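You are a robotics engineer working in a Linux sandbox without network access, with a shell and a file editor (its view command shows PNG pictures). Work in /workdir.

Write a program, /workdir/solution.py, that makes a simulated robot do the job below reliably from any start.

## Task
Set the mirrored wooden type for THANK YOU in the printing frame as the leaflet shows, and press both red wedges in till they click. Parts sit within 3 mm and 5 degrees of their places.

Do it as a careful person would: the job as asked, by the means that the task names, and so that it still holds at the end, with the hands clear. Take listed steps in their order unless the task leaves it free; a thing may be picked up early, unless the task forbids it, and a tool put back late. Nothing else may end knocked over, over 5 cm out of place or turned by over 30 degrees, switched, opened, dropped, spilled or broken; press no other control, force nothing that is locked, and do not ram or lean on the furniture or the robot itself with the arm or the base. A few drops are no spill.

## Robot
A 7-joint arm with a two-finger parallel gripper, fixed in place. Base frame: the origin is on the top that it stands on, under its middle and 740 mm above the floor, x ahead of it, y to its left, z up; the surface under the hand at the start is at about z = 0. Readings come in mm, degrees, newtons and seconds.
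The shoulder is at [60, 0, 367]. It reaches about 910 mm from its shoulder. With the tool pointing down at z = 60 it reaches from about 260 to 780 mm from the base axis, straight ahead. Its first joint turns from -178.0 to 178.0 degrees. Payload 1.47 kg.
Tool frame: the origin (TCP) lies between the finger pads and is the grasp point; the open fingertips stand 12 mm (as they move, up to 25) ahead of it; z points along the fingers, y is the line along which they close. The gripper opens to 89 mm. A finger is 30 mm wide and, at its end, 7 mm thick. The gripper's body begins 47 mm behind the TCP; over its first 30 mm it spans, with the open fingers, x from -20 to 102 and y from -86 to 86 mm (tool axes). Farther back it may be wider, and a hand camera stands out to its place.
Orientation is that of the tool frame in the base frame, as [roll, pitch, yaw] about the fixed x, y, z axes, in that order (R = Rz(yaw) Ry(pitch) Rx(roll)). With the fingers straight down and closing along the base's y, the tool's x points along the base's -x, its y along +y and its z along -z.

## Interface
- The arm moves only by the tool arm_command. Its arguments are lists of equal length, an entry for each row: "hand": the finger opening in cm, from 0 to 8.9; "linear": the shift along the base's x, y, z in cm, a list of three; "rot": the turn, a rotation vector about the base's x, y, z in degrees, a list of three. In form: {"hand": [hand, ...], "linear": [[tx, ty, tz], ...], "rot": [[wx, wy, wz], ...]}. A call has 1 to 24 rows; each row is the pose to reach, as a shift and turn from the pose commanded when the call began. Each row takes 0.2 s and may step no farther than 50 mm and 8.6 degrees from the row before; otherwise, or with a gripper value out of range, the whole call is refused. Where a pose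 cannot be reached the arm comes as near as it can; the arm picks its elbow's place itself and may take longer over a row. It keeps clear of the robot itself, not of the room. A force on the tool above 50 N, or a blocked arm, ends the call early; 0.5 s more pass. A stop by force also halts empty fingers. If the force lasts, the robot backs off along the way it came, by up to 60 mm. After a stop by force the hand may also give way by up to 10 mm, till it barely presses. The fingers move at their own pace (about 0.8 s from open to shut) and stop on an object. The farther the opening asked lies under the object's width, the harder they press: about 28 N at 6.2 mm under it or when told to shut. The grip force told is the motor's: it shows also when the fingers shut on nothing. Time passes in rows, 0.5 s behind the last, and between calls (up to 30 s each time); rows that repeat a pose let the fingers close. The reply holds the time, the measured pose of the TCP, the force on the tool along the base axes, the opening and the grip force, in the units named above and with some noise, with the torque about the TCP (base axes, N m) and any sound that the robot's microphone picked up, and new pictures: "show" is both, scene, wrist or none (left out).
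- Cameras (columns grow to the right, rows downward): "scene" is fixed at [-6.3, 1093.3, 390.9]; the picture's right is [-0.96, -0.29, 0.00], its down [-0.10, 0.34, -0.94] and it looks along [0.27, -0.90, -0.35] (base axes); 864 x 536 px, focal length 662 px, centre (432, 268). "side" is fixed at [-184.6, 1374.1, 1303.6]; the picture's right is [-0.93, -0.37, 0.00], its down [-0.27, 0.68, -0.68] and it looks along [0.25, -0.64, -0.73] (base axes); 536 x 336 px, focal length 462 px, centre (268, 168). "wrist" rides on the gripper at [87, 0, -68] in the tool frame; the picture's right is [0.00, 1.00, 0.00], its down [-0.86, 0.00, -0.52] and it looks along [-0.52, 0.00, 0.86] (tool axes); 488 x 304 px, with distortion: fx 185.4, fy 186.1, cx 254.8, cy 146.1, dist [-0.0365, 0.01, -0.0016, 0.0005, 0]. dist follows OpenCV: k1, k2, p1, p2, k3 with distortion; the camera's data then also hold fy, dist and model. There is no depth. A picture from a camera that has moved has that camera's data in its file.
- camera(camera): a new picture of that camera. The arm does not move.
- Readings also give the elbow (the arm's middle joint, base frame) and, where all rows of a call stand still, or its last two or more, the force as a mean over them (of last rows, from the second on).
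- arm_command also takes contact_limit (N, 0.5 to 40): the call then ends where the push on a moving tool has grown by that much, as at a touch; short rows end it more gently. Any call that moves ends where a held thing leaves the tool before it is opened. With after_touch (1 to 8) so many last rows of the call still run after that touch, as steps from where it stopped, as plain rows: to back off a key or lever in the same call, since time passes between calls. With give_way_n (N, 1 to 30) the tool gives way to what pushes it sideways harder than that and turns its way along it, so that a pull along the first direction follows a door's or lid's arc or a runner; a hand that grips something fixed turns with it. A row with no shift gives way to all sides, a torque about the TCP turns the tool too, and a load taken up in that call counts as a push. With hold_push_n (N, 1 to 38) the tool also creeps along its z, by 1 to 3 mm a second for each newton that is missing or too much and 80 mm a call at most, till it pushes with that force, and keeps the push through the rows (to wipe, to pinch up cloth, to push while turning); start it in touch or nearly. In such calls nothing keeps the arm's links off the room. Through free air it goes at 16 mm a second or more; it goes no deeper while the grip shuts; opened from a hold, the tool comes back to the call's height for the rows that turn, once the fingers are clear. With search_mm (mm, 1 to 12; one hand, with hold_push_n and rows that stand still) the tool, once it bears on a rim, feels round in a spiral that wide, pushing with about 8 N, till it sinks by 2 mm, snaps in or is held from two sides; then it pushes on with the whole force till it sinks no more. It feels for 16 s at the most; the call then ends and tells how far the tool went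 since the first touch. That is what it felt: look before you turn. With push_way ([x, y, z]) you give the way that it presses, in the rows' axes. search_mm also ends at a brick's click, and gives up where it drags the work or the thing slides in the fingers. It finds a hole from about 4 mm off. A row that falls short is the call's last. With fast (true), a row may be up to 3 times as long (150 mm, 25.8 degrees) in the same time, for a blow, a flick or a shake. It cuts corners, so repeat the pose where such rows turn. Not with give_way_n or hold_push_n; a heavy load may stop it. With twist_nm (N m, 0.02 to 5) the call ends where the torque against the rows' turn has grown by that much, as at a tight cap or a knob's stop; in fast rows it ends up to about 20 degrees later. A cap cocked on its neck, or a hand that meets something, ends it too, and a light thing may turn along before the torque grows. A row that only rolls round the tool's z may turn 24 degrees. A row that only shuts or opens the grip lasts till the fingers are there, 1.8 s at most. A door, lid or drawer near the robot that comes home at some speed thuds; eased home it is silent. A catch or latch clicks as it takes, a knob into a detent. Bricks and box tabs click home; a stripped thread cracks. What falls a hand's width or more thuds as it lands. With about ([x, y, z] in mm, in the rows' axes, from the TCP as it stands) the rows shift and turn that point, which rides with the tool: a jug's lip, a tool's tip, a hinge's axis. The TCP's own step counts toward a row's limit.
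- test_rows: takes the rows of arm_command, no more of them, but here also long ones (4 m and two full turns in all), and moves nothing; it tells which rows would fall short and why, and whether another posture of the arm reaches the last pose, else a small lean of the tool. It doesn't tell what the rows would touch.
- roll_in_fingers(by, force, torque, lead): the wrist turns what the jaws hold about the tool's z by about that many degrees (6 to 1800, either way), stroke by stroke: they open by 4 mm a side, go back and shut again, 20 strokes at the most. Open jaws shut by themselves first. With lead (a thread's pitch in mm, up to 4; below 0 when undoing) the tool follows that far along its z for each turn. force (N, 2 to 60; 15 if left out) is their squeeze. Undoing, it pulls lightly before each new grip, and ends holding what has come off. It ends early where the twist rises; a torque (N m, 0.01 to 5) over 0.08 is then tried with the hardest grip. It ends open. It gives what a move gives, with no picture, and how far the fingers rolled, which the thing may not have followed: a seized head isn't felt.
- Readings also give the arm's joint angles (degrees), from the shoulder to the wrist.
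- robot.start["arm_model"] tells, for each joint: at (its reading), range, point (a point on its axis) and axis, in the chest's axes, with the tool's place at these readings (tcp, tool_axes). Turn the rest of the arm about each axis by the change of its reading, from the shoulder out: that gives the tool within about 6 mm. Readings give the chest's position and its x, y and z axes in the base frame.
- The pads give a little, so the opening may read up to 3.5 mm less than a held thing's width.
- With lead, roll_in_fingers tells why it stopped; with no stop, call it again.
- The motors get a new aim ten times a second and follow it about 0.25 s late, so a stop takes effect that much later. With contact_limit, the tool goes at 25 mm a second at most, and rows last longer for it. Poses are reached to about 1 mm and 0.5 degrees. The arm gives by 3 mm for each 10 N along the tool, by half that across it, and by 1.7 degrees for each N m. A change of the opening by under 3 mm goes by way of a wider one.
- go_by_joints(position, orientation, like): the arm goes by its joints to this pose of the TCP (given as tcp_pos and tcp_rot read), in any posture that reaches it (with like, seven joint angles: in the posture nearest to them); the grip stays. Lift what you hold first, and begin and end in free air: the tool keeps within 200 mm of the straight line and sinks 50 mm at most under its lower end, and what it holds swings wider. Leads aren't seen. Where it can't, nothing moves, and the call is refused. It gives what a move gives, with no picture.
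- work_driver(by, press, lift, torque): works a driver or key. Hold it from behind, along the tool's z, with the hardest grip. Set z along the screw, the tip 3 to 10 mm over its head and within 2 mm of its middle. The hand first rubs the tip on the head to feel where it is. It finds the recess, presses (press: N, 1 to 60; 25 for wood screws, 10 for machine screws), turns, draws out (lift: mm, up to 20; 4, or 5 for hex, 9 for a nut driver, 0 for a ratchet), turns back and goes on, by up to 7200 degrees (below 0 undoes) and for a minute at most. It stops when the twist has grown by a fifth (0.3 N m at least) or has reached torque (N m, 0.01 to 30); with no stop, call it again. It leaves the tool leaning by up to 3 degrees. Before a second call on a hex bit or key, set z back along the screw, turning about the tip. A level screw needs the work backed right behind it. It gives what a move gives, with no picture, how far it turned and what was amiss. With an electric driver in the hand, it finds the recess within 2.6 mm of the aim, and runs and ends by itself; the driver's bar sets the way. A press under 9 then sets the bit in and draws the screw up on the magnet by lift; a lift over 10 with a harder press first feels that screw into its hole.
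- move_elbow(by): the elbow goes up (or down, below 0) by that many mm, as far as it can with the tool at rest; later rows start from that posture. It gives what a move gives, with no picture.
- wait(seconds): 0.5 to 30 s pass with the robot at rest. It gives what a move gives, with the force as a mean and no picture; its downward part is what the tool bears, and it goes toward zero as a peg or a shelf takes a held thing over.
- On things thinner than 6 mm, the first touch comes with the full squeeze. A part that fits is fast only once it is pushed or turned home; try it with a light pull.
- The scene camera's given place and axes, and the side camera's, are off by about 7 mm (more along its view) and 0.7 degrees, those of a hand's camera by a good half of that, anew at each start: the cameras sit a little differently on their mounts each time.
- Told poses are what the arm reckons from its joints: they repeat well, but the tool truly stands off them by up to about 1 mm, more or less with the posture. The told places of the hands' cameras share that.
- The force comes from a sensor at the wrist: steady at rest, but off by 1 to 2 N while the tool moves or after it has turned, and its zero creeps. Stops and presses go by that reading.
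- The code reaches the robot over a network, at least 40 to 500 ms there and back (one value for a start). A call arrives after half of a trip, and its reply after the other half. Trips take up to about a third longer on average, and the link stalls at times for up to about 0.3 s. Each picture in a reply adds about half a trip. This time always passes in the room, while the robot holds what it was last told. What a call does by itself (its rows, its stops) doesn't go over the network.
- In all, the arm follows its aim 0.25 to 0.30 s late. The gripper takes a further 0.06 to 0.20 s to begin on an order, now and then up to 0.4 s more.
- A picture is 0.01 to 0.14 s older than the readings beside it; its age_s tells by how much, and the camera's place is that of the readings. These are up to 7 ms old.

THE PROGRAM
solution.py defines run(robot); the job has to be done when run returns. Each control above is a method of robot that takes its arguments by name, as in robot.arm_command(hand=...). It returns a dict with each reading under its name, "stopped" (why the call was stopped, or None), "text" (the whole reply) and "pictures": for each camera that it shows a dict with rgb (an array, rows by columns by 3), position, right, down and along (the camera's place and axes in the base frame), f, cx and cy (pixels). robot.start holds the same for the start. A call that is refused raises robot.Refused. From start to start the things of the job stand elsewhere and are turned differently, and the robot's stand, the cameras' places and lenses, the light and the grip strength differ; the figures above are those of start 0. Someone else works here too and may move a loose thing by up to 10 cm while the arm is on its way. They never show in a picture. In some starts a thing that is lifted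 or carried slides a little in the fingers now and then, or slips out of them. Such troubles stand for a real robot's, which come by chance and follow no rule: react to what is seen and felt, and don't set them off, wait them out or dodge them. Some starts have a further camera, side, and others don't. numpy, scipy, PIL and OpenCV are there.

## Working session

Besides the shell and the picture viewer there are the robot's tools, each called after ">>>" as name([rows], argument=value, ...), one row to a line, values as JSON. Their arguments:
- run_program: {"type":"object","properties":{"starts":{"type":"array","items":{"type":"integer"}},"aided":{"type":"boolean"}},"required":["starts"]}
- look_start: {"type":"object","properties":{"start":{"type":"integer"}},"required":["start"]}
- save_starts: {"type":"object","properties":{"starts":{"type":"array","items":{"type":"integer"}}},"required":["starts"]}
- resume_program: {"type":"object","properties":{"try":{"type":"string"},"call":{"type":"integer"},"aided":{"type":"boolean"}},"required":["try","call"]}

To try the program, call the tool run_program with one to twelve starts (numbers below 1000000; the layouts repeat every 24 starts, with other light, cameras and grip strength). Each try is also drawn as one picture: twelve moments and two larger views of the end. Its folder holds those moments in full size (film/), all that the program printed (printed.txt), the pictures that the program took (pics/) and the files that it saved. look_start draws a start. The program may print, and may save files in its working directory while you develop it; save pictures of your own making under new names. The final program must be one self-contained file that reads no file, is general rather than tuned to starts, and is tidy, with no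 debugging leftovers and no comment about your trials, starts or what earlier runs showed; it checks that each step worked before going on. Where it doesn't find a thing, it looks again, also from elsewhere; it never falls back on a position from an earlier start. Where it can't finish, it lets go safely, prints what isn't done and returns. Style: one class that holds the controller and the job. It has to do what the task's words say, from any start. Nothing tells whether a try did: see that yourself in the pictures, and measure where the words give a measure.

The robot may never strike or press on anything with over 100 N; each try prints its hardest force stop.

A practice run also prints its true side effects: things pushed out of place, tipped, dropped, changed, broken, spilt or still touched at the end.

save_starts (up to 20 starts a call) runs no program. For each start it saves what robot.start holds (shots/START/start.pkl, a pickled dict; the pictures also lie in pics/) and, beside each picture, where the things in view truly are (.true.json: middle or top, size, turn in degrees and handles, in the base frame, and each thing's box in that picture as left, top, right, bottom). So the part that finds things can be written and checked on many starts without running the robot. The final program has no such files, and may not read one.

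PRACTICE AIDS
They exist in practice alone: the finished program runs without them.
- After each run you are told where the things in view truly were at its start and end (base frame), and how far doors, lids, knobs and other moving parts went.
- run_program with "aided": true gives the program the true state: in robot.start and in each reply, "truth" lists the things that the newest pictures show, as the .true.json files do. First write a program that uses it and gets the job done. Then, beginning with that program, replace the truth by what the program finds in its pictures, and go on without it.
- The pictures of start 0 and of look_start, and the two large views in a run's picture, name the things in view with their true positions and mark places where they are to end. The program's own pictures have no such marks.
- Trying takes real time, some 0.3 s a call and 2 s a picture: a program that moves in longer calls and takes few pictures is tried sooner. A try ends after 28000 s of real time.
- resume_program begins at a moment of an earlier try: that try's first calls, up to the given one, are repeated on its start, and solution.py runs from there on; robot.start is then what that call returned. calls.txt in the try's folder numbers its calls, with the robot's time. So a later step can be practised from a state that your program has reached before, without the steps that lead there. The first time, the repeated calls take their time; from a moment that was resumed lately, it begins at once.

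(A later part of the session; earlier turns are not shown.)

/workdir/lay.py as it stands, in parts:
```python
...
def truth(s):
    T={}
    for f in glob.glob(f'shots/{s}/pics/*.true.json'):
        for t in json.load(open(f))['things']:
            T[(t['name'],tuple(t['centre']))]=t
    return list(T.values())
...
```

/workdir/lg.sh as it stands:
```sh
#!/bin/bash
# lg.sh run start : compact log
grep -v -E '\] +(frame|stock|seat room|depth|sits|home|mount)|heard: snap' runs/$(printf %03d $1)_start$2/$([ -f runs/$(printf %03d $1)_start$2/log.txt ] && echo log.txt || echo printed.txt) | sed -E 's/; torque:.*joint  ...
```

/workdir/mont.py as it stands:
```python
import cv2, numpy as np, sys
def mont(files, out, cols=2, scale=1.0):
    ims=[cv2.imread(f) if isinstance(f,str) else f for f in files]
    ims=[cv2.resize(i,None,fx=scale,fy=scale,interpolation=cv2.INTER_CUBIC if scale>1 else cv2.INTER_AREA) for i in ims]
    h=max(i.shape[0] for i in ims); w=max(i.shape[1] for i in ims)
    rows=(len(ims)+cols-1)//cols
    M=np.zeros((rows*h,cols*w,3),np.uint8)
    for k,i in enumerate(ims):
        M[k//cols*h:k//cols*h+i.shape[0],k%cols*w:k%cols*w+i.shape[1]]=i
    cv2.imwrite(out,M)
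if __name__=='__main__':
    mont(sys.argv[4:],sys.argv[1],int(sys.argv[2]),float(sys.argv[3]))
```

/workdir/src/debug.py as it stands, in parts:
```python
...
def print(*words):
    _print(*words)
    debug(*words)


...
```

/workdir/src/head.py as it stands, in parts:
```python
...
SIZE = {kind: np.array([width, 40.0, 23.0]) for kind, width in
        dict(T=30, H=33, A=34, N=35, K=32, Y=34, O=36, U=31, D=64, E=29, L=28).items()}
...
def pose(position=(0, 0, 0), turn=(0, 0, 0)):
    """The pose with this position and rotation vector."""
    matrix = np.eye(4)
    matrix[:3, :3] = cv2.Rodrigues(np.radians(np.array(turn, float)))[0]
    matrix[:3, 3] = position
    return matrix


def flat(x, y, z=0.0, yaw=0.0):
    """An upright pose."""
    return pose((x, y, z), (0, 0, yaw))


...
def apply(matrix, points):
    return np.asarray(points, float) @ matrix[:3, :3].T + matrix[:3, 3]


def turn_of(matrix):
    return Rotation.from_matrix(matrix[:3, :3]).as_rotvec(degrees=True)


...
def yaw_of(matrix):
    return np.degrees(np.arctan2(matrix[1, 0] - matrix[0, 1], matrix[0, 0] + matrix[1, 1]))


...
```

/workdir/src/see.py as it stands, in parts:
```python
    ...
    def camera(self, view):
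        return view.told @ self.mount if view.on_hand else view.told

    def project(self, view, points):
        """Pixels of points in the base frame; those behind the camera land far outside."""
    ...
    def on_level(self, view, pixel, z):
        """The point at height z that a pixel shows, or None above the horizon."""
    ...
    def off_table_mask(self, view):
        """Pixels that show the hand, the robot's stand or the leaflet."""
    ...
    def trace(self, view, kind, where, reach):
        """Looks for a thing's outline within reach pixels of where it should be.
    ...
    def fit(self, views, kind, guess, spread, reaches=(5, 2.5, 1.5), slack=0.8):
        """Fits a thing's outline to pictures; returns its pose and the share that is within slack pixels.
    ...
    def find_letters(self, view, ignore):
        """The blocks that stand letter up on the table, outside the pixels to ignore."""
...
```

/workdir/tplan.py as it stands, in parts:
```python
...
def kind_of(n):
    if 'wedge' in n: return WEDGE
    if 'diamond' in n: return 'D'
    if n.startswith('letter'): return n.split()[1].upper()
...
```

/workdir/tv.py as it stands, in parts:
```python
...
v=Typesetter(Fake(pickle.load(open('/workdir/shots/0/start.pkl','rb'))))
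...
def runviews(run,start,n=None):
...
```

```bash
cd /workdir && head -50 runs/016_start29/log.txt | cut -c1-260; grep -H -E '^\[[0-9]+\] (mount|calibrated)' runs/016_*/log.txt | cut -c1-220
```

```text
[0] survey [364.  20.] -135.00 0.5507105 [ 528. -160.] -140.00 0.7527613
[0] straighten [-75.9, 31.4, 90.6, 116.9, -34.4, 67.5, -150.7]
[13]    -> [13.8, -18.9, -8.8, 128.8, -3.2, 70.0, -137.1]
[28] mount [ 0.9  3.4  6.1 -0.   0.5 -0.1] n [2, 2, 3, 2, 2] rms 0.21
[28] mount [0.8 3.7 6.  0.1 0.5 0. ] n [2, 2, 2, 2] rms 0.11
[28] calibrated [370.9  26.5] -135.06 0.85 [0.8 3.7 6. ] [0.1 0.5 0. ]
[28] sheet [ 535.1 -158.2] -140.00 0.56
[28]   stock  0 leads [(277, -270), (736, 219), (604, 263), (413, 261), (624, 65), (574, 102), (537, 22), (475, -16), (443, -123), (279, -171), (175, -159)]
[28]   stock T(462,-35,0.95) N(455,-138,0.93) U(565,82,0.89) E(595,251,0.88) H(527,-4,0.93) K(618,45,0.82) A(733,207,0.77) 7 leads [(409, -179), (175, -159), (279, -171), (537, 22), (413, 261), (277, -270)]
[28]   stock  7 leads [(250, -327), (382, 228), (387, -190), (265, -208), (140, -215), (277, -270), (413, 261), (537, 22), (279, -171), (175, -159)]
[28]   stock O(393,241,0.94) L(149,-201,0.74) w(279,-86,0.96) 10 leads [(394, -182), (294, -168), (175, -159), (537, 22), (413, 261), (277, -270), (265, -208), (250, -327)]
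[28]   stock H(532,-4,0.92) D(277,-194,0.75) T(469,-25,0.73) w(281,-85,0.85) w(265,-307,0.95) 12 leads [(390, -178), (277, -270), (413, 261), (537, 22), (175, -159), (294, -168)]
[28]   stock U(569,81,0.96) D(276,-199,0.92) Y(397,-188,0.94) N(458,-139,0.95) E(598,250,0.87) 13 leads [(294, -168), (175, -159), (537, 22), (413, 261), (277, -270)]
[28]   stock N(459,-139,0.91) w(280,-88,1.00) 13 leads [(124, 310), (460, -55), (277, -270), (413, 261), (537, 22), (175, -159), (294, -168)]
[43]   stock T(465,-36,0.96) Y(395,-188,0.88) H(531,-3,0.90) N(457,-139,0.84) 13 leads [(294, -168), (175, -159), (537, 22), (413, 261), (277, -270), (124, 310)]
[43] pick T [464.6 -35.6  11.5] 165.94 tilt 0.00 0.96 open 56.00 twist 8.97 z [   0.    0. -100.] stage False
[54]   grip [-2.2 -0.5  3.1] [0.  0.5 0.1] 0.95 (0, 0, 0)
[54]   frame [-1.7  0.4  3.2] 0.17 1.00
[54]   seat room -0.63 aside 0
[54] T: the piece has slid in the fingers.
[56] put down [507.9 -85.5   0. ] twist -59.91 z [  -0.5   -0.6 -100. ] tilt 0.00
[63]   down 3.54 [-0.1 -0.1  0.3]
[66]   stock T(507,-87,0.96) N(457,-137,0.89) w(260,-310,1.00) 13 leads [(124, 310), (277, -270), (413, 261), (537, 22), (175, -159), (294, -168)]
[66] pick T [507.3 -86.6  11.5] -130.41 tilt 0.00 0.96 open 56.00 twist -60.21 z [   0.    0. -100.] stage False
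[76]   grip [-1.7 -0.5  3.9] [-0.   0.7  0.3] 0.91 (0, 0, 0)
[76]   frame [ 0.4 -0.1  3.1] 0.05 0.96
[76]   seat room -1.43 aside 0
[76] T: the piece has slid in the fingers.
[78] put down [507.9 -85.8   0. ] twist -59.84 z [  -0.8   -1.  -100. ] tilt 0.00
[85]   down 3.57 [-0.2 -0.2  0.2]
[88]   stock T(507,-87,0.95) N(456,-137,0.88) H(530,-2,0.91) 13 leads [(294, -168), (175, -159), (537, 22), (413, 261), (277, -270), (124, 310)]
[88] pick T [507.4 -86.6  11.5] -130.57 tilt 0.00 0.95 open 56.00 twist -60.05 z [   0.    0. -100.] stage False
[98]   grip [-1.2 -0.1  2.8] [-0.   1.3  0.2] 0.89 (0, 0, 0)
[98]   frame [-0.4  0.1  2.9] 0.13 1.00
[98]   seat room -0.58 aside 0
[98] T: the piece has slid in the fingers.
[99] put down [507.9 -85.6   0. ] twist -59.69 z [  -1.4   -1.7 -100. ] tilt 0.00
[107]   down 3.29 [-0.2 -0.4  0.5]
[110]   stock T(507,-86,0.96) H(530,-3,0.91) N(456,-137,0.89) 13 leads [(124, 310), (277, -270), (413, 261), (537, 22), (175, -159), (294, -168)]
[110] pick T [506.9 -86.3  11.5] -130.71 tilt 0.00 0.96 open 56.00 twist -59.89 z [   0.    0. -100.] stage False
[120]   grip [-1.1 -0.7  2.9] [-0.   1.4  0.4] 0.91 (0, 0, 0)
[120]   frame [-0.  -0.2  3.2] -0.14 0.97
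[120]   seat room -1.04 aside 0
[120] T: the piece has slid in the fingers.
[122] put down [507.9 -85.3   0. ] twist -59.79 z [  -1.6   -1.8 -100. ] tilt 0.00
[129]   down 2.92 [0.3 0.  0.3]
[132]   stock T(508,-87,0.97) N(456,-137,0.90) H(530,-3,0.90) 13 leads [(294, -168), (175, -159), (537, 22), (413, 261), (277, -270), (124, 310)]
[132] pick T [507.5 -86.9  11.5] -130.19 tilt 0.00 0.97 open 56.00 twist -60.47 z [   0.    0. -100.] stage False
[143]   grip [-1.7 -0.5  3.5] [0.  1.3 0.3] 0.90 (0, 0, 0)
[143]   frame [0.2 0.1 3.4] 0.01 0.94
runs/016_start10/log.txt:[22] mount [ 1.1  1.4 -1.8  0.1 -0.1  0.4] n [2, 3, 2, 2, 2] rms 0.24
runs/016_start10/log.txt:[22] mount [ 1.2  1.4 -1.9  0.1 -0.1  0.3] n [2, 3, 2, 2, 2] rms 0.21
runs/016_start10/log.txt:[22] calibrated [245.8 430.3] -90.24 0.92 [ 1.2  1.4 -1.9] [ 0.1 -0.1  0.3]
runs/016_start24/log.txt:[22] mount [3.6 1.7 6.6 0.3 0.1 0. ] n [2, 2, 2, 3] rms 0.10
runs/016_start24/log.txt:[26] mount [4.1 1.8 8.  0.4 0.  0.2] n [2, 2, 3, 3, 4] rms 0.17
runs/016_start24/log.txt:[26] mount [4.1 1.9 8.1 0.4 0.  0.2] n [2, 2, 3, 3, 4] rms 0.18
runs/016_start24/log.txt:[26] calibrated [196.  329.6] -89.80 0.77 [4.1 1.9 8.1] [0.4 0.  0.2]
runs/016_start29/log.txt:[28] mount [ 0.9  3.4  6.1 -0.   0.5 -0.1] n [2, 2, 3, 2, 2] rms 0.21
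runs/016_start29/log.txt:[28] mount [0.8 3.7 6.  0.1 0.5 0. ] n [2, 2, 2, 2] rms 0.11
runs/016_start29/log.txt:[28] calibrated [370.9  26.5] -135.06 0.85 [0.8 3.7 6. ] [0.1 0.5 0. ]
runs/016_start30/log.txt:[19] mount [ 2.4 -0.5 -0.3 -0.1  0.6  0.1] n [2, 2] rms 0.02
runs/016_start30/log.txt:[23] mount [ 3.  -0.2  7.5 -0.1  0.7 -0.3] n [2, 2, 2, 2, 2] rms 0.13
runs/016_start30/log.txt:[28] mount [ 2.7 -0.4  8.4 -0.2  0.7 -0.3] n [2, 2, 3, 3, 2] rms 0.18
runs/016_start30/log.txt:[28] mount [ 2.7 -0.4  8.4 -0.2  0.7 -0.3] n [2, 2, 3, 3, 2] rms 0.18
runs/016_start30/log.txt:[28] calibrated [244.7 329.7] -89.97 0.98 [ 2.7 -0.4  8.4] [-0.2  0.7 -0.3]
runs/016_start31/log.txt:[19] mount [ 0.3  3.8  6.5  0.3  0.2 -0. ] n [2, 2, 2, 2, 2] rms 0.08
runs/016_start31/log.txt:[23] mount [ 0.7  3.   7.3  0.1  0.2 -0. ] n [2, 3, 2, 2, 2] rms 0.13
runs/016_start31/log.txt:[23] mount [ 0.6  2.9  7.4  0.1  0.2 -0. ] n [2, 2, 3, 2, 2] rms 0.13
runs/016_start31/log.txt:[23] calibrated [245.1 279.6] -90.22 0.99 [0.6 2.9 7.4] [ 0.1  0.2 -0. ]
runs/016_start32/log.txt:[20] mount [ 0.3 -1.4 10.4  0.2  0.1 -0.1] n [2, 2, 2, 2, 2, 2] rms 0.19
runs/016_start32/log.txt:[20] mount [ 0.2 -2.  10.5  0.1  0.1 -0.1] n [2, 3, 3, 2, 2, 2] rms 0.11
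runs/016_start32/log.txt:[20] calibrated [ 94.7 429.5] -90.06 0.99 [ 0.2 -2.  10.5] [ 0.1  0.1 -0.1]
runs/016_start35/log.txt:[21] mount [ 0.5  0.7  2.3  0.4 -0.  -0.1] n [3, 2, 2] rms 0.07
runs/016_start35/log.txt:[31] mount [ 0.   0.7  2.7  0.3  0.1 -0.2] n [3, 3, 2] rms 0.04
runs/016_start35/log.txt:[38] mount [ 0.2  0.6  3.1  0.3  0.  -0.2] n [2, 4, 3, 3] rms 0.09
runs/016_start35/log.txt:[38] mount [ 0.2  0.5  3.1  0.3  0.  -0.2] n [2, 3, 4, 3] rms 0.09
runs/016_start35/log.txt:[38] calibrated [442.   95.3] -134.77 0.82 [0.2 0.5 3.1] [ 0.3  0.  -0.2]
runs/016_start36/log.txt:[21] mount [ 0.2  0.2  2.7  0.2 -0.4  0.1] n [2, 3, 3, 3] rms 0.49
runs/016_start36/log.txt:[21] mount [-0.6  0.2  3.   0.2 -0.3  0.1] n [2, 2, 3, 3] rms 0.47
runs/016_start36/log.txt:[21] calibrated [ 430.  -244.7] -179.94 0.88 [-0.6  0.2  3. ] [ 0.2 -0.3  0.1]
runs/016_start37/log.txt:[20] mount [ 1.5  0.8 -3.1 -0.4 -0.   0. ] n [2, 2] rms 0.08
runs/016_start37/log.txt:[23] mount [ 2.   2.2 -6.8  0.2 -0.1  0.3] n [2, 4] rms 0.19
runs/016_start37/log.txt:[30] mount [ 2.9  2.7 -6.4  0.3 -0.2  0.5] n [3, 4, 2, 2] rms 0.20
runs/016_start37/log.txt:[30] mount [ 2.9  2.7 -6.4  0.3 -0.2  0.5] n [3, 4, 2, 2] rms 0.19
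runs/016_start37/log.txt:[30] calibrated [372.2 165.5] -134.99 0.88 [ 2.9  2.7 -6.4] [ 0.3 -0.2  0.5]
runs/016_start41/log.txt:[19] mount [-2.8 -0.5  2.1  0.2  0.3  0.1] n [2, 2, 2, 2] rms 0.14
runs/016_start41/log.txt:[23] mount [-1.4 -0.3  5.   0.2  0.1  0.4] n [3, 2, 2, 3, 3, 2] rms 0.24
runs/016_start41/log.txt:[23] mount [-1.4 -0.4  4.9  0.2  0.1  0.4] n [3, 2, 2, 3, 3, 2] rms 0.26
runs/016_start41/log.txt:[23] calibrated [370.5 165.7] -135.18 0.94 [-1.4 -0.4  4.9] [0.2 0.1 0.4]
runs/016_start43/log.txt:[21] mount [ 1.1 -3.7  9.3 -0.1  0.2  0.2] n [3, 2, 2] rms 0.11
runs/016_start43/log.txt:[25] mount [ 0.5 -4.2 10.6 -0.2  0.3  0.2] n [3, 2, 2, 3] rms 0.18
runs/016_start43/log.txt:[25] mount [ 0.5 -4.2 10.6 -0.2  0.3  0.2] n [3, 2, 2, 3] rms 0.19
runs/016_start43/log.txt:[25] calibrated [244.7 279.4] -90.31 0.97 [ 0.5 -4.2 10.6] [-0.2  0.3  0.2]
runs/016_start47/log.txt:[21] mount [-2.9 -1.5 -3.6 -0.1  0.   0.2] n [3, 2, 3, 2] rms 0.11
runs/016_start47/log.txt:[21] mount [-3.1 -1.6 -3.4 -0.1  0.1  0.2] n [2, 3, 3, 2] rms 0.10
runs/016_start47/log.txt:[21] calibrated [371.  24.] -134.84 0.87 [-3.1 -1.6 -3.4] [-0.1  0.1  0.2]
```

```bash
cd /workdir && ./lg.sh 16 31 260 | tail -40; ./lg.sh 16 41 260 | head -40
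```

```text
[0] survey [256. 280.] -89.00 0.7128376 [480. 336.] -88.00 0.71149933
[23] calibrated [245.1 279.6] -90.22 0.99 [0.6 2.9 7.4] [ 0.1 0.2 -0. ]
[23] sheet [483.2 341. ] -88.14 0.88
[35] pick T [258.4 510.5 11.5] -87.77 tilt 0.00 0.96 open 56.00 twist -23.34 z [ 0. 0. -100.] stage False
[47] grip [ 0.2 1. -0.3] [-0. 1.1 -0.2] 0.90 (0, 0, 0)
[62] pick H [178.3 80.7 11.5] 38.95 tilt 0.00 0.87 open 50.00 twist -4.22 z [-32.9 -26.6 -90.6] stage [0. 0. 1.]
[70] put down [407. 226.7 1.3] twist -29.13 z [-15.5 -30.5 -94. ] tilt 5.00
[79] down 0.28 [0.1 0.3 0.4]
[83] pick H [407.6 225.5 11.5] 62.65 tilt 0.00 0.87 open 56.00 twist -29.57 z [ 0. 0. -100.] stage False
[93] grip [-0.4 1. 0.5] [0. 0.1 0.4] 0.79 (0, 0, 0)
[109] straighten [39.2, 38.3, 49.4, 125.5, -49.2, 38.7, -90.3]
[117] -> [58.4, -18.8, -1.7, 128.9, -0.6, 69.8, -123.9]
[120] pick A [ 62.5 466.2 11.5] 34.16 tilt 0.00 0.95 open 56.00 twist -124.37 z [ 0. 0. -100.] stage False
[133] grip [-0.1 0.7 0.7] [ 0. -0.5 0.3] 0.80 (0, 0, 0)
[146] pick N [342.6 132.4 11.5] 90.29 tilt 0.00 0.93 open 56.00 twist -65.10 z [ 0. 0. -100.] stage False
[156] grip [-0.3 1.1 0.3] [-0. 0.4 -0.5] 0.70 (4, -8, 20)
[180] pick K [523.5 616.5 11.5] 166.95 tilt 0.00 0.96 open 56.00 twist 52.17 z [ 57.3 1.9 -81.9] stage [0. 0. 1.]
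[188] put down [415.3 460.7 -0.5] twist 0.00 z [ 35. 45.4 -81.9] tilt 0.00
[188] K: there is no free way for the hand.
[189] K: there is no free spot for the piece.
[190] K: there is no free spot for the piece.
[192] K: there is no free spot for the piece.
[194] K: there is no free spot for the piece.
[195] K: there is no free spot for the piece.
[195] Not done: K could not be set. Still to set: K, Y, O, U, D, wedge, wedge.
[197] The hand could not be taken away: there is no free spot for the piece.
[197] cpu 22.51 views 21
[0] survey [368. 164.] -135.00 0.6424953 [620. 68.] -138.00 0.58339906
[23] calibrated [370.5 165.7] -135.18 0.94 [-1.4 -0.4 4.9] [0.2 0.1 0.4]
[23] sheet [613.7 72.8] -138.69 0.79
[36] pick T [519.3 60.9 11.5] -125.12 tilt 0.00 0.96 open 56.00 twist -47.07 z [ 0. 0. -100.] stage False
[46] grip [-0.4 0.9 0.4] [-0. 1.9 -0.3] 0.84 (0, 0, 0)
[60] straighten [46.8, -33.5, -78.6, 181.1, -80.1, 33.3, 12.6]
[66] -> [27.7, -18.6, 0.3, 128.6, 0.0, 70.1, -33.1]
[71] straighten [46.3, -32.2, -77.9, 181.0, -79.1, 31.7, 10.6]
[78] -> [27.3, -18.7, 0.6, 128.8, 0.3, 70.0, -34.2]
[82] straighten [45.8, -31.7, -76.9, 181.2, -78.7, 31.1, 10.5]
[89] -> [27.4, -18.7, 0.5, 128.8, 0.2, 69.9, -34.2]
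[94] straighten [47.1, -33.3, -78.4, 181.0, -80.0, 33.2, 11.5]
[100] -> [27.6, -18.5, 0.4, 128.6, 0.2, 70.1, -34.2]
[105] straighten [47.1, -33.0, -78.4, 181.0, -80.0, 32.7, 11.4]
[112] -> [27.2, -18.6, 0.7, 128.7, 0.4, 70.0, -34.4]
[117] straighten [46.5, -31.8, -77.2, 181.2, -79.6, 31.6, 11.6]
[123] -> [27.4, -18.6, 0.5, 128.6, 0.3, 70.1, -34.3]
[128] H: the piece is not where it was seen.
[128] straighten [47.2, -33.4, -78.1, 181.1, -80.1, 33.2, 12.1]
[135] -> [27.7, -18.7, 0.3, 128.9, 0.2, 69.8, -34.2]
[139] straighten [46.1, -32.3, -77.0, 181.2, -79.1, 31.9, 10.9]
[146] -> [27.6, -18.8, 0.3, 128.8, 0.2, 70.1, -34.4]
[150] straighten [45.9, -29.9, -75.8, 181.2, -77.7, 29.5, 10.9]
[157] -> [27.5, -18.7, 0.4, 128.9, 0.0, 69.8, -33.8]
[162] straighten [46.7, -33.5, -78.4, 181.1, -79.7, 33.1, 11.0]
[168] -> [27.8, -19.0, 0.1, 129.0, 0.1, 69.7, -34.2]
[173] straighten [46.9, -31.3, -76.6, 180.9, -78.1, 31.4, 11.2]
[180] -> [27.6, -18.7, 0.4, 128.8, 0.0, 69.9, -34.2]
[184] straighten [45.7, -31.4, -77.2, 181.3, -79.2, 30.8, 11.0]
[191] -> [27.7, -18.7, 0.1, 128.8, 0.2, 69.9, -34.0]
[196] straighten [46.5, -31.8, -77.1, 181.2, -79.1, 31.5, 11.1]
[203] -> [27.3, -18.7, 0.5, 128.8, 0.3, 69.9, -34.4]
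[207] H: the piece is not where it was seen.
[207] straighten [45.9, -30.4, -75.9, 181.2, -78.2, 30.1, 11.3]
[214] -> [27.5, -18.6, 0.6, 128.7, -0.1, 70.1, -33.8]
[219] straighten [46.5, -32.2, -78.0, 181.0, -79.4, 31.6, 10.6]
[226] -> [27.6, -18.6, 0.4, 128.8, 0.0, 70.0, -34.3]
[230] straighten [46.5, -33.0, -77.7, 181.2, -79.9, 32.6, 11.5]
[237] -> [27.8, -18.6, 0.2, 128.6, 0.1, 70.2, -34.2]
[242] straighten [46.6, -33.4, -78.5, 181.1, -80.6, 32.8, 11.7]
```

```bash
cd /workdir && for d in runs/015_* runs/016_*; do f=$d/log.txt; [ -f $f ] || f=$d/printed.txt; echo "$d $(grep -E '\] +frame' $f | head -8 | sed -E 's/.*frame \[ *([-0-9.]+) +([-0-9.]+) +([-0-9.]+) *\].*/\3/' | tr '\n' ' ') | grip y,z $(grep -E '\] +grip' $f | head -4 | sed -E 's/.*grip \[ *([-0-9.]+) +([-0-9.]+) +([-0-9.]+) *\].*/\1,\2,\3/' | tr '\n' ' ')"; done
```

```text
runs/015_start10 -1.9 -1.7 -1.4 -1.6 -1.9 -1.6 -1.7 -2.1  | grip y,z -0.5,1.1,-0.8 -0.,0.9,0.2 -0.5,-0.3,-0. 0.4,1.4,0.6 
runs/015_start15 -1. -0.9 -0.9 -1. -1.1 -1.1 -1.5 -1.5  | grip y,z 0.7,1.,0.6 -0.4,0.9,0.6 -0.1,0.7,0.7 -0.2,-0.,0.5 
runs/015_start16 -1.3 -1.4 -1.5 -1.2 -1.1 -1.3 -1.5 -1.3  | grip y,z 0.9,0.2,-0.9 -0.9,0.3,-0.2 -0.8,0.3,0.8 0.4,0.,-0.3 
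runs/015_start20 -0.4 -0.6 -0.5 -0.2 -0.5 -0.5 -0.9 -0.7  | grip y,z -0.6,0.9,-1.8 -0.5,0.9,0.2 0.1,1.5,0.5 -0.3,0.9,0.6 
runs/015_start21 -1. -1.1 -1. -1. -1. -0.9 -1.1 -1.  | grip y,z -1.3,-1.2,0.4 -0.3,-0.8,1. -0.5,-0.6,0.8 -0.6,-0.8,0.4 
runs/015_start22 -0.8 -0.8 -0.6 -0.3 -0.7 -0.7 -0.3 -0.3  | grip y,z 0.4,0.1,1.1 0.5,-0.,1. -0.1,0.1,1.1 1.1,0.4,1.4 
runs/015_start3 -0.4 0.1 0.3 0.3 -0.1 0.2 -0.1 -0.1  | grip y,z -1.8,0.,-2.9 -1.8,0.,1.4 -1.9,0.1,1.3 -0.4,-0.2,1. 
runs/015_start9 -1.1 -0.4 -0.9 -0.9 -0.9 -0.9 -1. -1.3  | grip y,z 1.3,0.4,-0.4 -0.5,0.5,0.7 -0.,0.4,0.7 -0.1,0.4,0.6 
runs/016_start10 -1.8 -1.9 -1.7 -1.9 -2.1 -1.7 -2. -1.7  | grip y,z -0.5,1.,-0.9 -2.,0.5,-2.4 -0.7,0.6,-0.6 -0.5,0.6,-0.4 
runs/016_start24 -1.5 -1.7 -1.4 -1.6 -1.6 -1.7 -1.8 -1.7  | grip y,z 2.,0.6,-1.3 0.,0.1,-0. 0.6,0.5,-0. 0.1,0.3,-0.2 
runs/016_start29 3.2 3.1 2.9 3.2 3.4  | grip y,z -2.2,-0.5,3.1 -1.7,-0.5,3.9 -1.2,-0.1,2.8 -1.1,-0.7,2.9 
runs/016_start30 -0.8 -0.5 -1. -1.1 -1. -0.6 -1.1 -0.8  | grip y,z 0.6,-0.4,0.1 -0.9,0.4,0.4 0.8,-0.4,0. -0.,-0.1,0.5 
runs/016_start31 -0.5 -0.7 -0.5 -0.7 -0.4 -0.5 -0.7 -0.7  | grip y,z 0.2,1.,-0.3 -0.4,1.,0.5 -0.1,0.7,0.7 -0.3,1.1,0.3 
runs/016_start32 -0.3 -0.1 0.1 0. -0.1 -0.2 -0.2 -0.2  | grip y,z -0.9,-0.2,0.2 -0.6,-0.1,1.4 0.,0.1,1.7 -1.2,-0.5,1.5 
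runs/016_start35 -0.1 -0.8 -0.6 -0.6 -0.5 -0. -0.9 -0.5  | grip y,z 0.7,-0.6,-0.8 -0.4,-0.4,-0. 0.,-0.4,0.3 0.,-0.1,0.4 
runs/016_start36 -0.9 -0.6 -0.8 -0.8 -0.7 -0.8 -1.3 -1.  | grip y,z -0.9,-0.1,0.9 -1.2,-0.5,0.4 -1.5,-0.1,1.9 -0.3,0.,0.2 
runs/016_start37 0.2 0.1 -0.1 0. -0.2 0.1 -0.9 -0.4  | grip y,z -0.1,1.4,-0.7 -0.1,1.4,0.1 0.4,1.3,-0.1 0.2,1.2,0.2 
runs/016_start41 -0.3 -0.2  | grip y,z -0.4,0.9,0.4 
runs/016_start43 -0.4 -0.2 -0.6 -0.3 -0.6 -0.5  | grip y,z -1.4,-1.1,0. -1.4,-0.3,0.7 0.1,-0.5,0.9 
runs/016_start47 -1.5 -1.4 -1.3 -1.5 -1.4 -1.2  | grip y,z -0.6,-0.1,-0.5 -0.3,0.2,0.5 -0.5,0.4,0.7 
```

```bash
cd /workdir && ls runs/016_start29 runs/016_start29/pics | head -60; cat lay.py | head -30
```

```text
runs/016_start29:
calls.txt
film
film.png
log.txt
pics
printed.txt
solution.py
state.pkl

runs/016_start29/pics:
000_scene.json
000_scene.png
000_side.json
000_side.png
000_wrist.json
000_wrist.png
007_wrist.json
007_wrist.png
009_wrist.json
009_wrist.png
012_wrist.json
012_wrist.png
014_wrist.json
014_wrist.png
018_wrist.json
018_wrist.png
027_wrist.json
027_wrist.png
037_wrist.json
037_wrist.png
046_wrist.json
046_wrist.png
056_wrist.json
056_wrist.png
064_wrist.json
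064_wrist.png
074_wrist.json
074_wrist.png
082_wrist.json
082_wrist.png
092_wrist.json
092_wrist.png
100_wrist.json
100_wrist.png
109_wrist.json
109_wrist.png
import json,glob,pickle,numpy as np,os
def truth(s):
    T={}
    for f in glob.glob(f'shots/{s}/pics/*.true.json'):
        for t in json.load(open(f))['things']:
            T[(t['name'],tuple(t['centre']))]=t
    return list(T.values())
if __name__=='__main__':
  for s in range(10,28):
    d=pickle.load(open(f'shots/{s}/start.pkl','rb'))
    T=truth(s)
    fr=([t for t in T if 'frame' in t['name']]+[dict(centre=0,yaw=0,size=0)])[0]
    print(s,'tcp',d['tcp_pos'],d['tcp_rot'],'J',d['joint angles'],list(d['pictures']),'fr',fr['centre'],fr['yaw'],fr['size'],len(T))
    print('    ',' '.join(f"{t['name'].replace('letter ','').replace(' block','')[:4]}:{t['centre'][0]:.0f},{t['centre'][1]:.0f}" for t in T if t is not fr), set(t['centre'][2] for t in T))
```

```bash
cd /workdir && cat > t14.py <<'EOF'
from tv import *
import re
def load(run):
    r,s=re.match(r'runs/(\d+)_start(\d+)',run).groups()
    f=run+'/log.txt' if os.path.exists(run+'/log.txt') else run+'/printed.txt'
    L=open(f).read().split('\n')
    n=3+sum(1 for l in L if re.search(r'\] mount',l))-1+sum(1 for l in L if re.search(r'\] survey',l))-1
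    zs=[float(m.group(1)) for l in L for m in [re.search(r'\] +frame \[ *[-0-9.]+ +[-0-9.]+ +([-0-9.]+)',l)] if m][:6]
    return runviews(int(r),int(s),n),np.mean(zs)
if __name__=='__main__':
  for run in sorted(glob.glob('runs/01[456]_*')):
    try: ws,z=load(run)
    except Exception as e: print(run,e); continue
    m0=v.mount.copy()
    fr,share=v.fit(ws,'frame',v.frame,(5,5,5,0,0,2),(4,2,1.5))
    # joint
    traces=[v.trace(w,'frame',fr,1.5)[0] for w in ws]
    def err(x):
        v.mount=pose(x[:3],x[3:6]); where=flat(x[6],x[7],0,x[8])
        return np.concatenate([((v.project(w,apply(where,h[:,:3]))-h[:,3:5])*h[:,5:]).sum(1)+(x[9] if len(x)>9 else 0) for w,h in zip(ws,traces)]+[x[:6]/(8,8,8,1,1,1)])
    x0=np.r_[m0[:3,3],turn_of(m0),fr[:2,3],yaw_of(fr)]
    a=least_squares(err,x0,loss='cauchy',f_scale=.5).x
    b=least_squares(err,np.r_[x0,0],loss='cauchy',f_scale=.5).x
    print(run,len(ws),f'close z {z:.1f} far z {fr[2,3]:.1f} share {share:.2f}','letters',x0[:3],'-> corrected z',f'{x0[2]-(z+0.8)/0.86:.1f}','frame',a[:3],'bias',b[:3],b[9:],flush=True)
EOF
python3 t14.py
```

```text
runs/014_start1 5 close z -0.1 far z -0.3 share 0.99 letters [2.15 4.   2.25] -> corrected z 1.5 frame [2.59 3.42 2.11] bias [2.57 3.5  2.39] [-0.1]
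runs/014_start14 5 close z -1.2 far z -1.3 share 0.97 letters [ 0.04 -5.01 -3.81] -> corrected z -3.3 frame [-1.01 -5.09 -5.59] bias [-1.57 -4.65 -5.02] [-0.29]
runs/014_start15 4 close z -0.7 far z -1.0 share 0.99 letters [ 2.11 -1.85  6.36] -> corrected z 6.3 frame [ 2.24 -0.98  4.37] bias [ 2.03 -1.29  4.92] [-0.18]
runs/014_start16 4 close z -1.2 far z -1.2 share 0.96 letters [ 2.99 -1.46  1.34] -> corrected z 1.8 frame [ 0.96 -0.34  0.64] bias [ 0.65 -0.79  1.42] [-0.25]
runs/014_start20 5 close z -0.4 far z -1.1 share 0.97 letters [ 3.48 -5.03  9.7 ] -> corrected z 9.3 frame [ 2.65 -5.73  9.1 ] bias [ 2.69 -5.77  9.01] [0.03]
runs/014_start4 4 close z -0.1 far z -0.8 share 0.99 letters [ 3.3  -1.68 -0.14] -> corrected z -1.0 frame [ 3.46 -0.5  -0.63] bias [ 3.05 -0.83 -0.01] [-0.18]
runs/015_start10 4 close z -1.7 far z -1.7 share 0.97 letters [ 1.37  1.49 -1.93] -> corrected z -0.9 frame [ 2.59  1.88 -3.63] bias [ 2.55  1.84 -3.56] [-0.02]
runs/015_start15 4 close z -1.0 far z -1.3 share 0.99 letters [ 2.01 -1.7   6.72] -> corrected z 7.0 frame [ 2.45 -0.91  4.43] bias [ 2.25 -1.24  4.99] [-0.17]
runs/015_start16 4 close z -1.3 far z -1.2 share 0.96 letters [ 2.97 -1.42  1.54] -> corrected z 2.1 frame [ 1.03 -0.12  0.66] bias [ 0.7  -0.58  1.4 ] [-0.24]
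runs/015_start20 6 close z -0.5 far z -1.0 share 0.98 letters [ 3.08 -5.13  9.7 ] -> corrected z 9.3 frame [ 2.08 -5.23  9.25] bias [ 2.1  -5.25  9.2 ] [0.02]
runs/015_start21 5 close z -1.0 far z -1.0 share 0.98 letters [ 0.02 -3.04  3.08] -> corrected z 3.3 frame [ 0.37 -2.1   2.26] bias [ 0.26 -2.31  2.96] [-0.28]
runs/015_start22 4 close z -0.7 far z -0.9 share 0.97 letters [ 2.87 -3.36  2.61] -> corrected z 2.4 frame [ 2.72 -3.43  2.05] bias [ 2.72 -3.43  2.03] [0.01]
runs/015_start3 4 close z 0.1 far z -1.1 share 0.98 letters [ 0.85  2.35 -2.06] -> corrected z -3.1 frame [ 0.74  2.55 -3.15] bias [ 0.57  2.18 -2.54] [-0.19]
runs/015_start9 5 close z -0.9 far z -1.2 share 0.98 letters [-0.9  -0.93 -2.96] -> corrected z -2.9 frame [-2.36 -1.18 -4.54] bias [-2.15 -1.14 -3.85] [-0.21]
runs/016_start10 4 close z -1.8 far z -1.8 share 0.96 letters [ 1.16  1.45 -1.92] -> corrected z -0.7 frame [ 2.31  1.86 -3.54] bias [ 2.28  1.84 -3.5 ] [-0.01]
runs/016_start24 5 close z -1.6 far z -1.5 share 0.93 letters [4.15 1.87 8.1 ] -> corrected z 9.0 frame [4.14 1.38 5.72] bias [4.19 1.31 6.47] [-0.22]
runs/016_start29 4 close z 3.2 far z 0.1 share 0.85 letters [0.83 3.72 6.05] -> corrected z 1.4 frame [1.45 2.77 8.12] bias [0.72 1.97 9.17] [-0.34]
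runs/016_start30 6 close z -0.8 far z -0.7 share 0.99 letters [ 2.68 -0.41  8.36] -> corrected z 8.4 frame [ 3.17 -0.28  7.02] bias [ 3.3  -0.29  7.4 ] [-0.14]
runs/016_start31 5 close z -0.5 far z -0.8 share 0.99 letters [0.62 2.94 7.42] -> corrected z 7.1 frame [0.95 3.29 6.56] bias [1.27 2.99 7.34] [-0.24]
runs/016_start32 4 close z -0.1 far z -0.8 share 0.99 letters [ 0.22 -2.04 10.49] -> corrected z 9.7 frame [-0.45 -1.1   9.7 ] bias [-0.68 -1.57 10.62] [-0.26]
runs/016_start35 6 close z -0.4 far z -1.5 share 0.90 letters [0.21 0.52 3.06] -> corrected z 2.6 frame [ 0.78 -0.58  1.7 ] bias [ 0.96 -0.63  2.33] [-0.23]
runs/016_start36 4 close z -0.8 far z -1.1 share 0.89 letters [-0.65  0.17  3.03] -> corrected z 3.0 frame [-0.74  0.72  1.88] bias [-0.72  0.82  2.09] [-0.09]
runs/016_start37 6 close z 0.0 far z -1.6 share 0.94 letters [ 2.9   2.7  -6.42] -> corrected z -7.4 frame [ 2.08  1.37 -7.85] bias [ 2.14  1.37 -7.6 ] [-0.08]
runs/016_start41 5 close z -0.2 far z -0.9 share 0.98 letters [-1.43 -0.37  4.88] -> corrected z 4.2 frame [-2.32 -0.84  3.95] bias [-2.23 -0.91  4.47] [-0.16]
runs/016_start43 5 close z -0.4 far z -0.6 share 0.97 letters [ 0.53 -4.24 10.64] -> corrected z 10.2 frame [ 0.76 -4.16 10.13] bias [ 1.2  -4.5  11.13] [-0.33]
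runs/016_start47 4 close z -1.4 far z -1.4 share 0.93 letters [-3.14 -1.59 -3.39] -> corrected z -2.7 frame [-4.08 -1.85 -4.88] bias [-4.01 -1.87 -4.64] [-0.09]
```

```bash
cd /workdir && cat > t15.py <<'EOF'
from tv import *
import re
from tplan import kind_of
def sight(ws):
    sightings = {}
    for view in ws:
        for piece in v.find_letters(view, v.off_table_mask(view)):
            if piece.match > 0.8:
                top = apply(piece.pose, (0, 0, SIZE[piece.kind][2]))
                place = next((place for place in sightings if place[0] == piece.kind and norm(top - place[1:]) < 25), (piece.kind, *top))
                sightings.setdefault(place, []).append((view, v.project(view, top)))
    return sightings
out={}
for run in sorted(glob.glob('runs/01[56]_*')):
    r,s=map(int,re.match(r'runs/(\d+)_start(\d+)',run).groups())
    f=run+'/log.txt' if os.path.exists(run+'/log.txt') else run+'/printed.txt'
    L=open(f).read().split('\n')
    n=3+sum(1 for l in L if re.search(r'\] mount',l))-1+sum(1 for l in L if re.search(r'\] survey',l))-1
    allw=runviews(r,s,n+14); ws=allw[:n]; m0=v.mount.copy()
    T={kind_of(t['name']):t for t in truth(s%24) if kind_of(t['name'])}
    rep=[x for x in sight(ws).values() if len(x)>1]
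    later=[(k,w,px) for k,seen in sight([w for w in allw[n:] if w.opening>45]).items() for w,px in seen if k[0] in T and norm(np.array(k[1:3])-T[k[0]]['centre'][:2])<6 and norm(v.camera(w)[:3,3]-k[1:])<200]
    inhand=[w for w in allw[n:] if w.opening<42][:2]
    fr,share=v.fit(ws,'frame',v.frame,(5,5,5,0,0,2),(4,2,1.5))
    traces=[v.trace(w,'frame',fr,1.5)[0] for w in ws]
    def err(x,wl,wf):
        v.mount=pose(x[:3],x[3:6]); where=flat(x[6],x[7],0,x[8])
        e=[x[:6]/(4,4,8,.6,.6,.6)*.5]
        e+=[wf*((v.project(w,apply(where,h[:,:3]))-h[:,3:5])*h[:,5:]).sum(1) for w,h in zip(ws,traces)]
        for seen in rep:
            P=np.array([v.on_level(w,px,23) for w,px in seen]); e.append(wl*(P-P.mean(0))[:,:2].ravel())
        return np.concatenate(e)
    x0=np.r_[m0[:3,3],turn_of(m0),fr[:2,3],yaw_of(fr)]
    line=f'{s:3d} n{sum(len(x)-1 for x in rep):2d} {len(later):2d}'
    for name,w in (('old',None),('let',(2,0)),('j.15',(2,.15)),('j.4',(2,.4)),('fr',(0,1))):
        x=x0 if w is None else least_squares(err,x0,loss='soft_l1',f_scale=.5,args=w).x
        v.mount=pose(x[:3],x[3:6])
        E=np.array([inv(w_.tool)[:3,:3]@np.r_[(v.on_level(w_,px,23)[:2]-T[k[0]]['centre'][:2]),0] for k,w_,px in later])
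        z=np.mean([v.fit([w_],'frame',v.frame,(2,2,2,0,0,1))[0][2,3] for w_ in inhand])
        e=float(np.sqrt((E**2).sum(1).mean()))
        out.setdefault(name,[]).append((e,z))
        line+=f' | {name} {e:.2f} z{z:5.1f}'
    print(line,flush=True)
for k,a in out.items():
    a=np.array(a); print(k,'lateral',np.nanmean(a[:,0]).round(2),'z',np.nanmean(a[:,1]).round(2),np.nanstd(a[:,1]).round(2))
EOF
python3 t15.py
```

```text
 10 n 6 12 | old 1.17 z -1.6 | let 1.44 z -1.5 | j.15 1.56 z -0.6 | j.4 1.48 z -0.2 | fr 1.86 z  0.1
 15 n 8 10 | old 1.13 z -1.0 | let 1.26 z -1.4 | j.15 1.27 z -0.2 | j.4 1.53 z  0.8 | fr 1.70 z  1.2
 16 n 9  8 | old 0.69 z -1.4 | let 0.72 z -1.6 | j.15 0.73 z -0.9 | j.4 1.20 z -0.5 | fr 1.09 z -0.4Traceback (most recent call last):
  File "/workdir/t15.py", line 36, in <module>
    x=x0 if w is None else least_squares(err,x0,loss='soft_l1',f_scale=.5,args=w).x
                           ~~~~~~~~~~~~~^^^^^^^^^^^^^^^^^^^^^^^^^^^^^^^^^^^^^^^^^
    return func(*args, **kwargs)
    result = trf(vector_fun.fun, vector_fun.jac, x0, f0, J0, lb, ub, ftol, xtol,
                 gtol, max_nfev, x_scale, loss_function, tr_solver,
                 tr_options.copy(), verbose, callback=callback_wrapped)
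    return trf_no_bounds(
        fun, jac, x0, f0, J0, ftol, xtol, gtol, max_nfev, x_scale,
        loss_function, tr_solver, tr_options, verbose, callback=callback)
    f_new = fun(x_new)
    self._update_fun()
    ~~~~~~~~~~~~~~~~^^
    self.f = self.fun_wrapped(xp_copy(self.x))
             ~~~~~~~~~~~~~~~~^^^^^^^^^^^^^^^^^
    return np.atleast_1d(self.fun(x))
                         ~~~~~~~~^^^
    return self.f(x, *self.args, **self.kwargs)
           ~~~~~~^^^^^^^^^^^^^^^^^^^^^^^^^^^^^^
  File "/workdir/t15.py", line 31, in err
    P=np.array([v.on_level(w,px,23) for w,px in seen]); e.append(wl*(P-P.mean(0))[:,:2].ravel())
                                                                       ~~~~~~^^^
    ret = umr_sum(arr, axis, dtype, out, keepdims, where=where)
TypeError: unsupported operand type(s) for +: 'NoneType' and 'NoneType'
```

```bash
cd /workdir && sed -i 's/where=flat(x\[6\],x\[7\],0,x\[8\])/where=flat(*fr[:2,3],0,yaw_of(fr))@flat(x[6],x[7],0,x[8])/; s/x0=np.r_\[m0\[:3,3\],turn_of(m0),fr\[:2,3\],yaw_of(fr)\]/x0=np.r_[m0[:3,3],turn_of(m0),0,0,0]/' t15.py && python3 t15.py 2>&1 | tail -32
```

```text
 10 n 6 12 | old 1.17 z -1.6 | let 1.44 z -1.5 | j.15 1.56 z -0.6 | j.4 1.48 z -0.2 | fr 1.86 z  0.1
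 15 n 8 10 | old 1.13 z -1.0 | let 1.26 z -1.4 | j.15 1.27 z -0.2 | j.4 1.53 z  0.8 | fr 1.70 z  1.2
 16 n 9  8 | old 0.69 z -1.4 | let 0.72 z -1.6 | j.15 0.73 z -0.9 | j.4 1.20 z -0.5 | fr 1.09 z -0.4
 20 n 5  8 | old 1.02 z -0.5 | let 0.78 z -0.6 | j.15 0.86 z -0.6 | j.4 0.88 z -0.3 | fr 0.59 z -0.2
 21 n 6  8 | old 1.39 z -1.0 | let 1.66 z -1.5 | j.15 1.32 z -0.4 | j.4 1.35 z  0.1 | fr 1.22 z  0.0
 22 n 9 11 | old 0.69 z -0.8 | let 0.63 z -0.9 | j.15 0.88 z -0.4 | j.4 1.06 z -0.1 | fr 0.95 z  0.1
  3 n 8 14 | old 2.68 z -0.4 | let 2.73 z -0.2 | j.15 2.81 z  0.1 | j.4 2.97 z  0.3 | fr 2.93 z  0.6
  9 n11 10 | old 2.11 z -1.0 | let 2.10 z -1.1 | j.15 2.00 z -0.9 | j.4 1.83 z -0.7 | fr 1.77 z  0.1
 10 n 6 12 | old 1.12 z -1.8 | let 1.32 z -1.6 | j.15 1.44 z -0.7 | j.4 1.36 z -0.3 | fr 1.72 z -0.0
 24 n 9  9 | old 0.99 z -1.5 | let 1.04 z -1.5 | j.15 0.75 z -1.0 | j.4 0.54 z -0.3 | fr 0.63 z  0.3
 29 n 3  7 | old 2.24 z  3.2 | let 1.63 z  1.9 | j.15 1.96 z  1.8 | j.4 1.96 z  1.5 | fr 1.26 z  1.2
 30 n 7  9 | old 0.61 z -0.9 | let 0.66 z -1.1 | j.15 0.61 z -0.5 | j.4 0.68 z -0.1 | fr 0.80 z  0.2
 31 n 6  7 | old 1.07 z -0.5 | let 0.97 z -0.6 | j.15 1.12 z -0.3 | j.4 1.34 z  0.1 | fr 1.49 z  0.5
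 32 n 9 12 | old 0.79 z -0.1 | let 0.70 z -0.2 | j.15 0.77 z  0.0 | j.4 0.93 z  0.2 | fr 1.23 z  0.7
 35 n 8  9 | old 0.65 z -0.3 | let 0.68 z -0.4 | j.15 0.71 z -0.0 | j.4 1.04 z  0.2 | fr 0.94 z  0.5
 36 n 6  9 | old 1.41 z -0.8 | let 1.43 z -0.8 | j.15 1.55 z -0.1 | j.4 1.59 z  0.3 | fr 1.71 z  0.7
 37 n 7  7 | old 0.97 z  0.1 | let 1.10 z  0.1 | j.15 1.06 z  0.4 | j.4 1.07 z  0.4 | fr 1.03 z  0.6
 41 n 9 23 | old 1.52 z -0.3 | let 1.52 z -0.3 | j.15 1.61 z -0.3 | j.4 1.77 z -0.2 | fr 2.07 z  0.2
 43 n 6  4 | old 1.23 z -0.5 | let 1.27 z -0.7 | j.15 1.32 z -0.4 | j.4 1.33 z -0.2 | fr 1.17 z -0.1
 47 n 6 11 | old 0.79 z -1.4 | let 0.67 z -1.0 | j.15 0.61 z -0.6 | j.4 0.78 z -0.2 | fr 0.92 z -0.3
old lateral 1.21 z -0.63 1.01
let lateral 1.22 z -0.76 0.8
j.15 lateral 1.25 z -0.28 0.59
j.4 lateral 1.33 z 0.04 0.47
fr lateral 1.35 z 0.3 0.44
```

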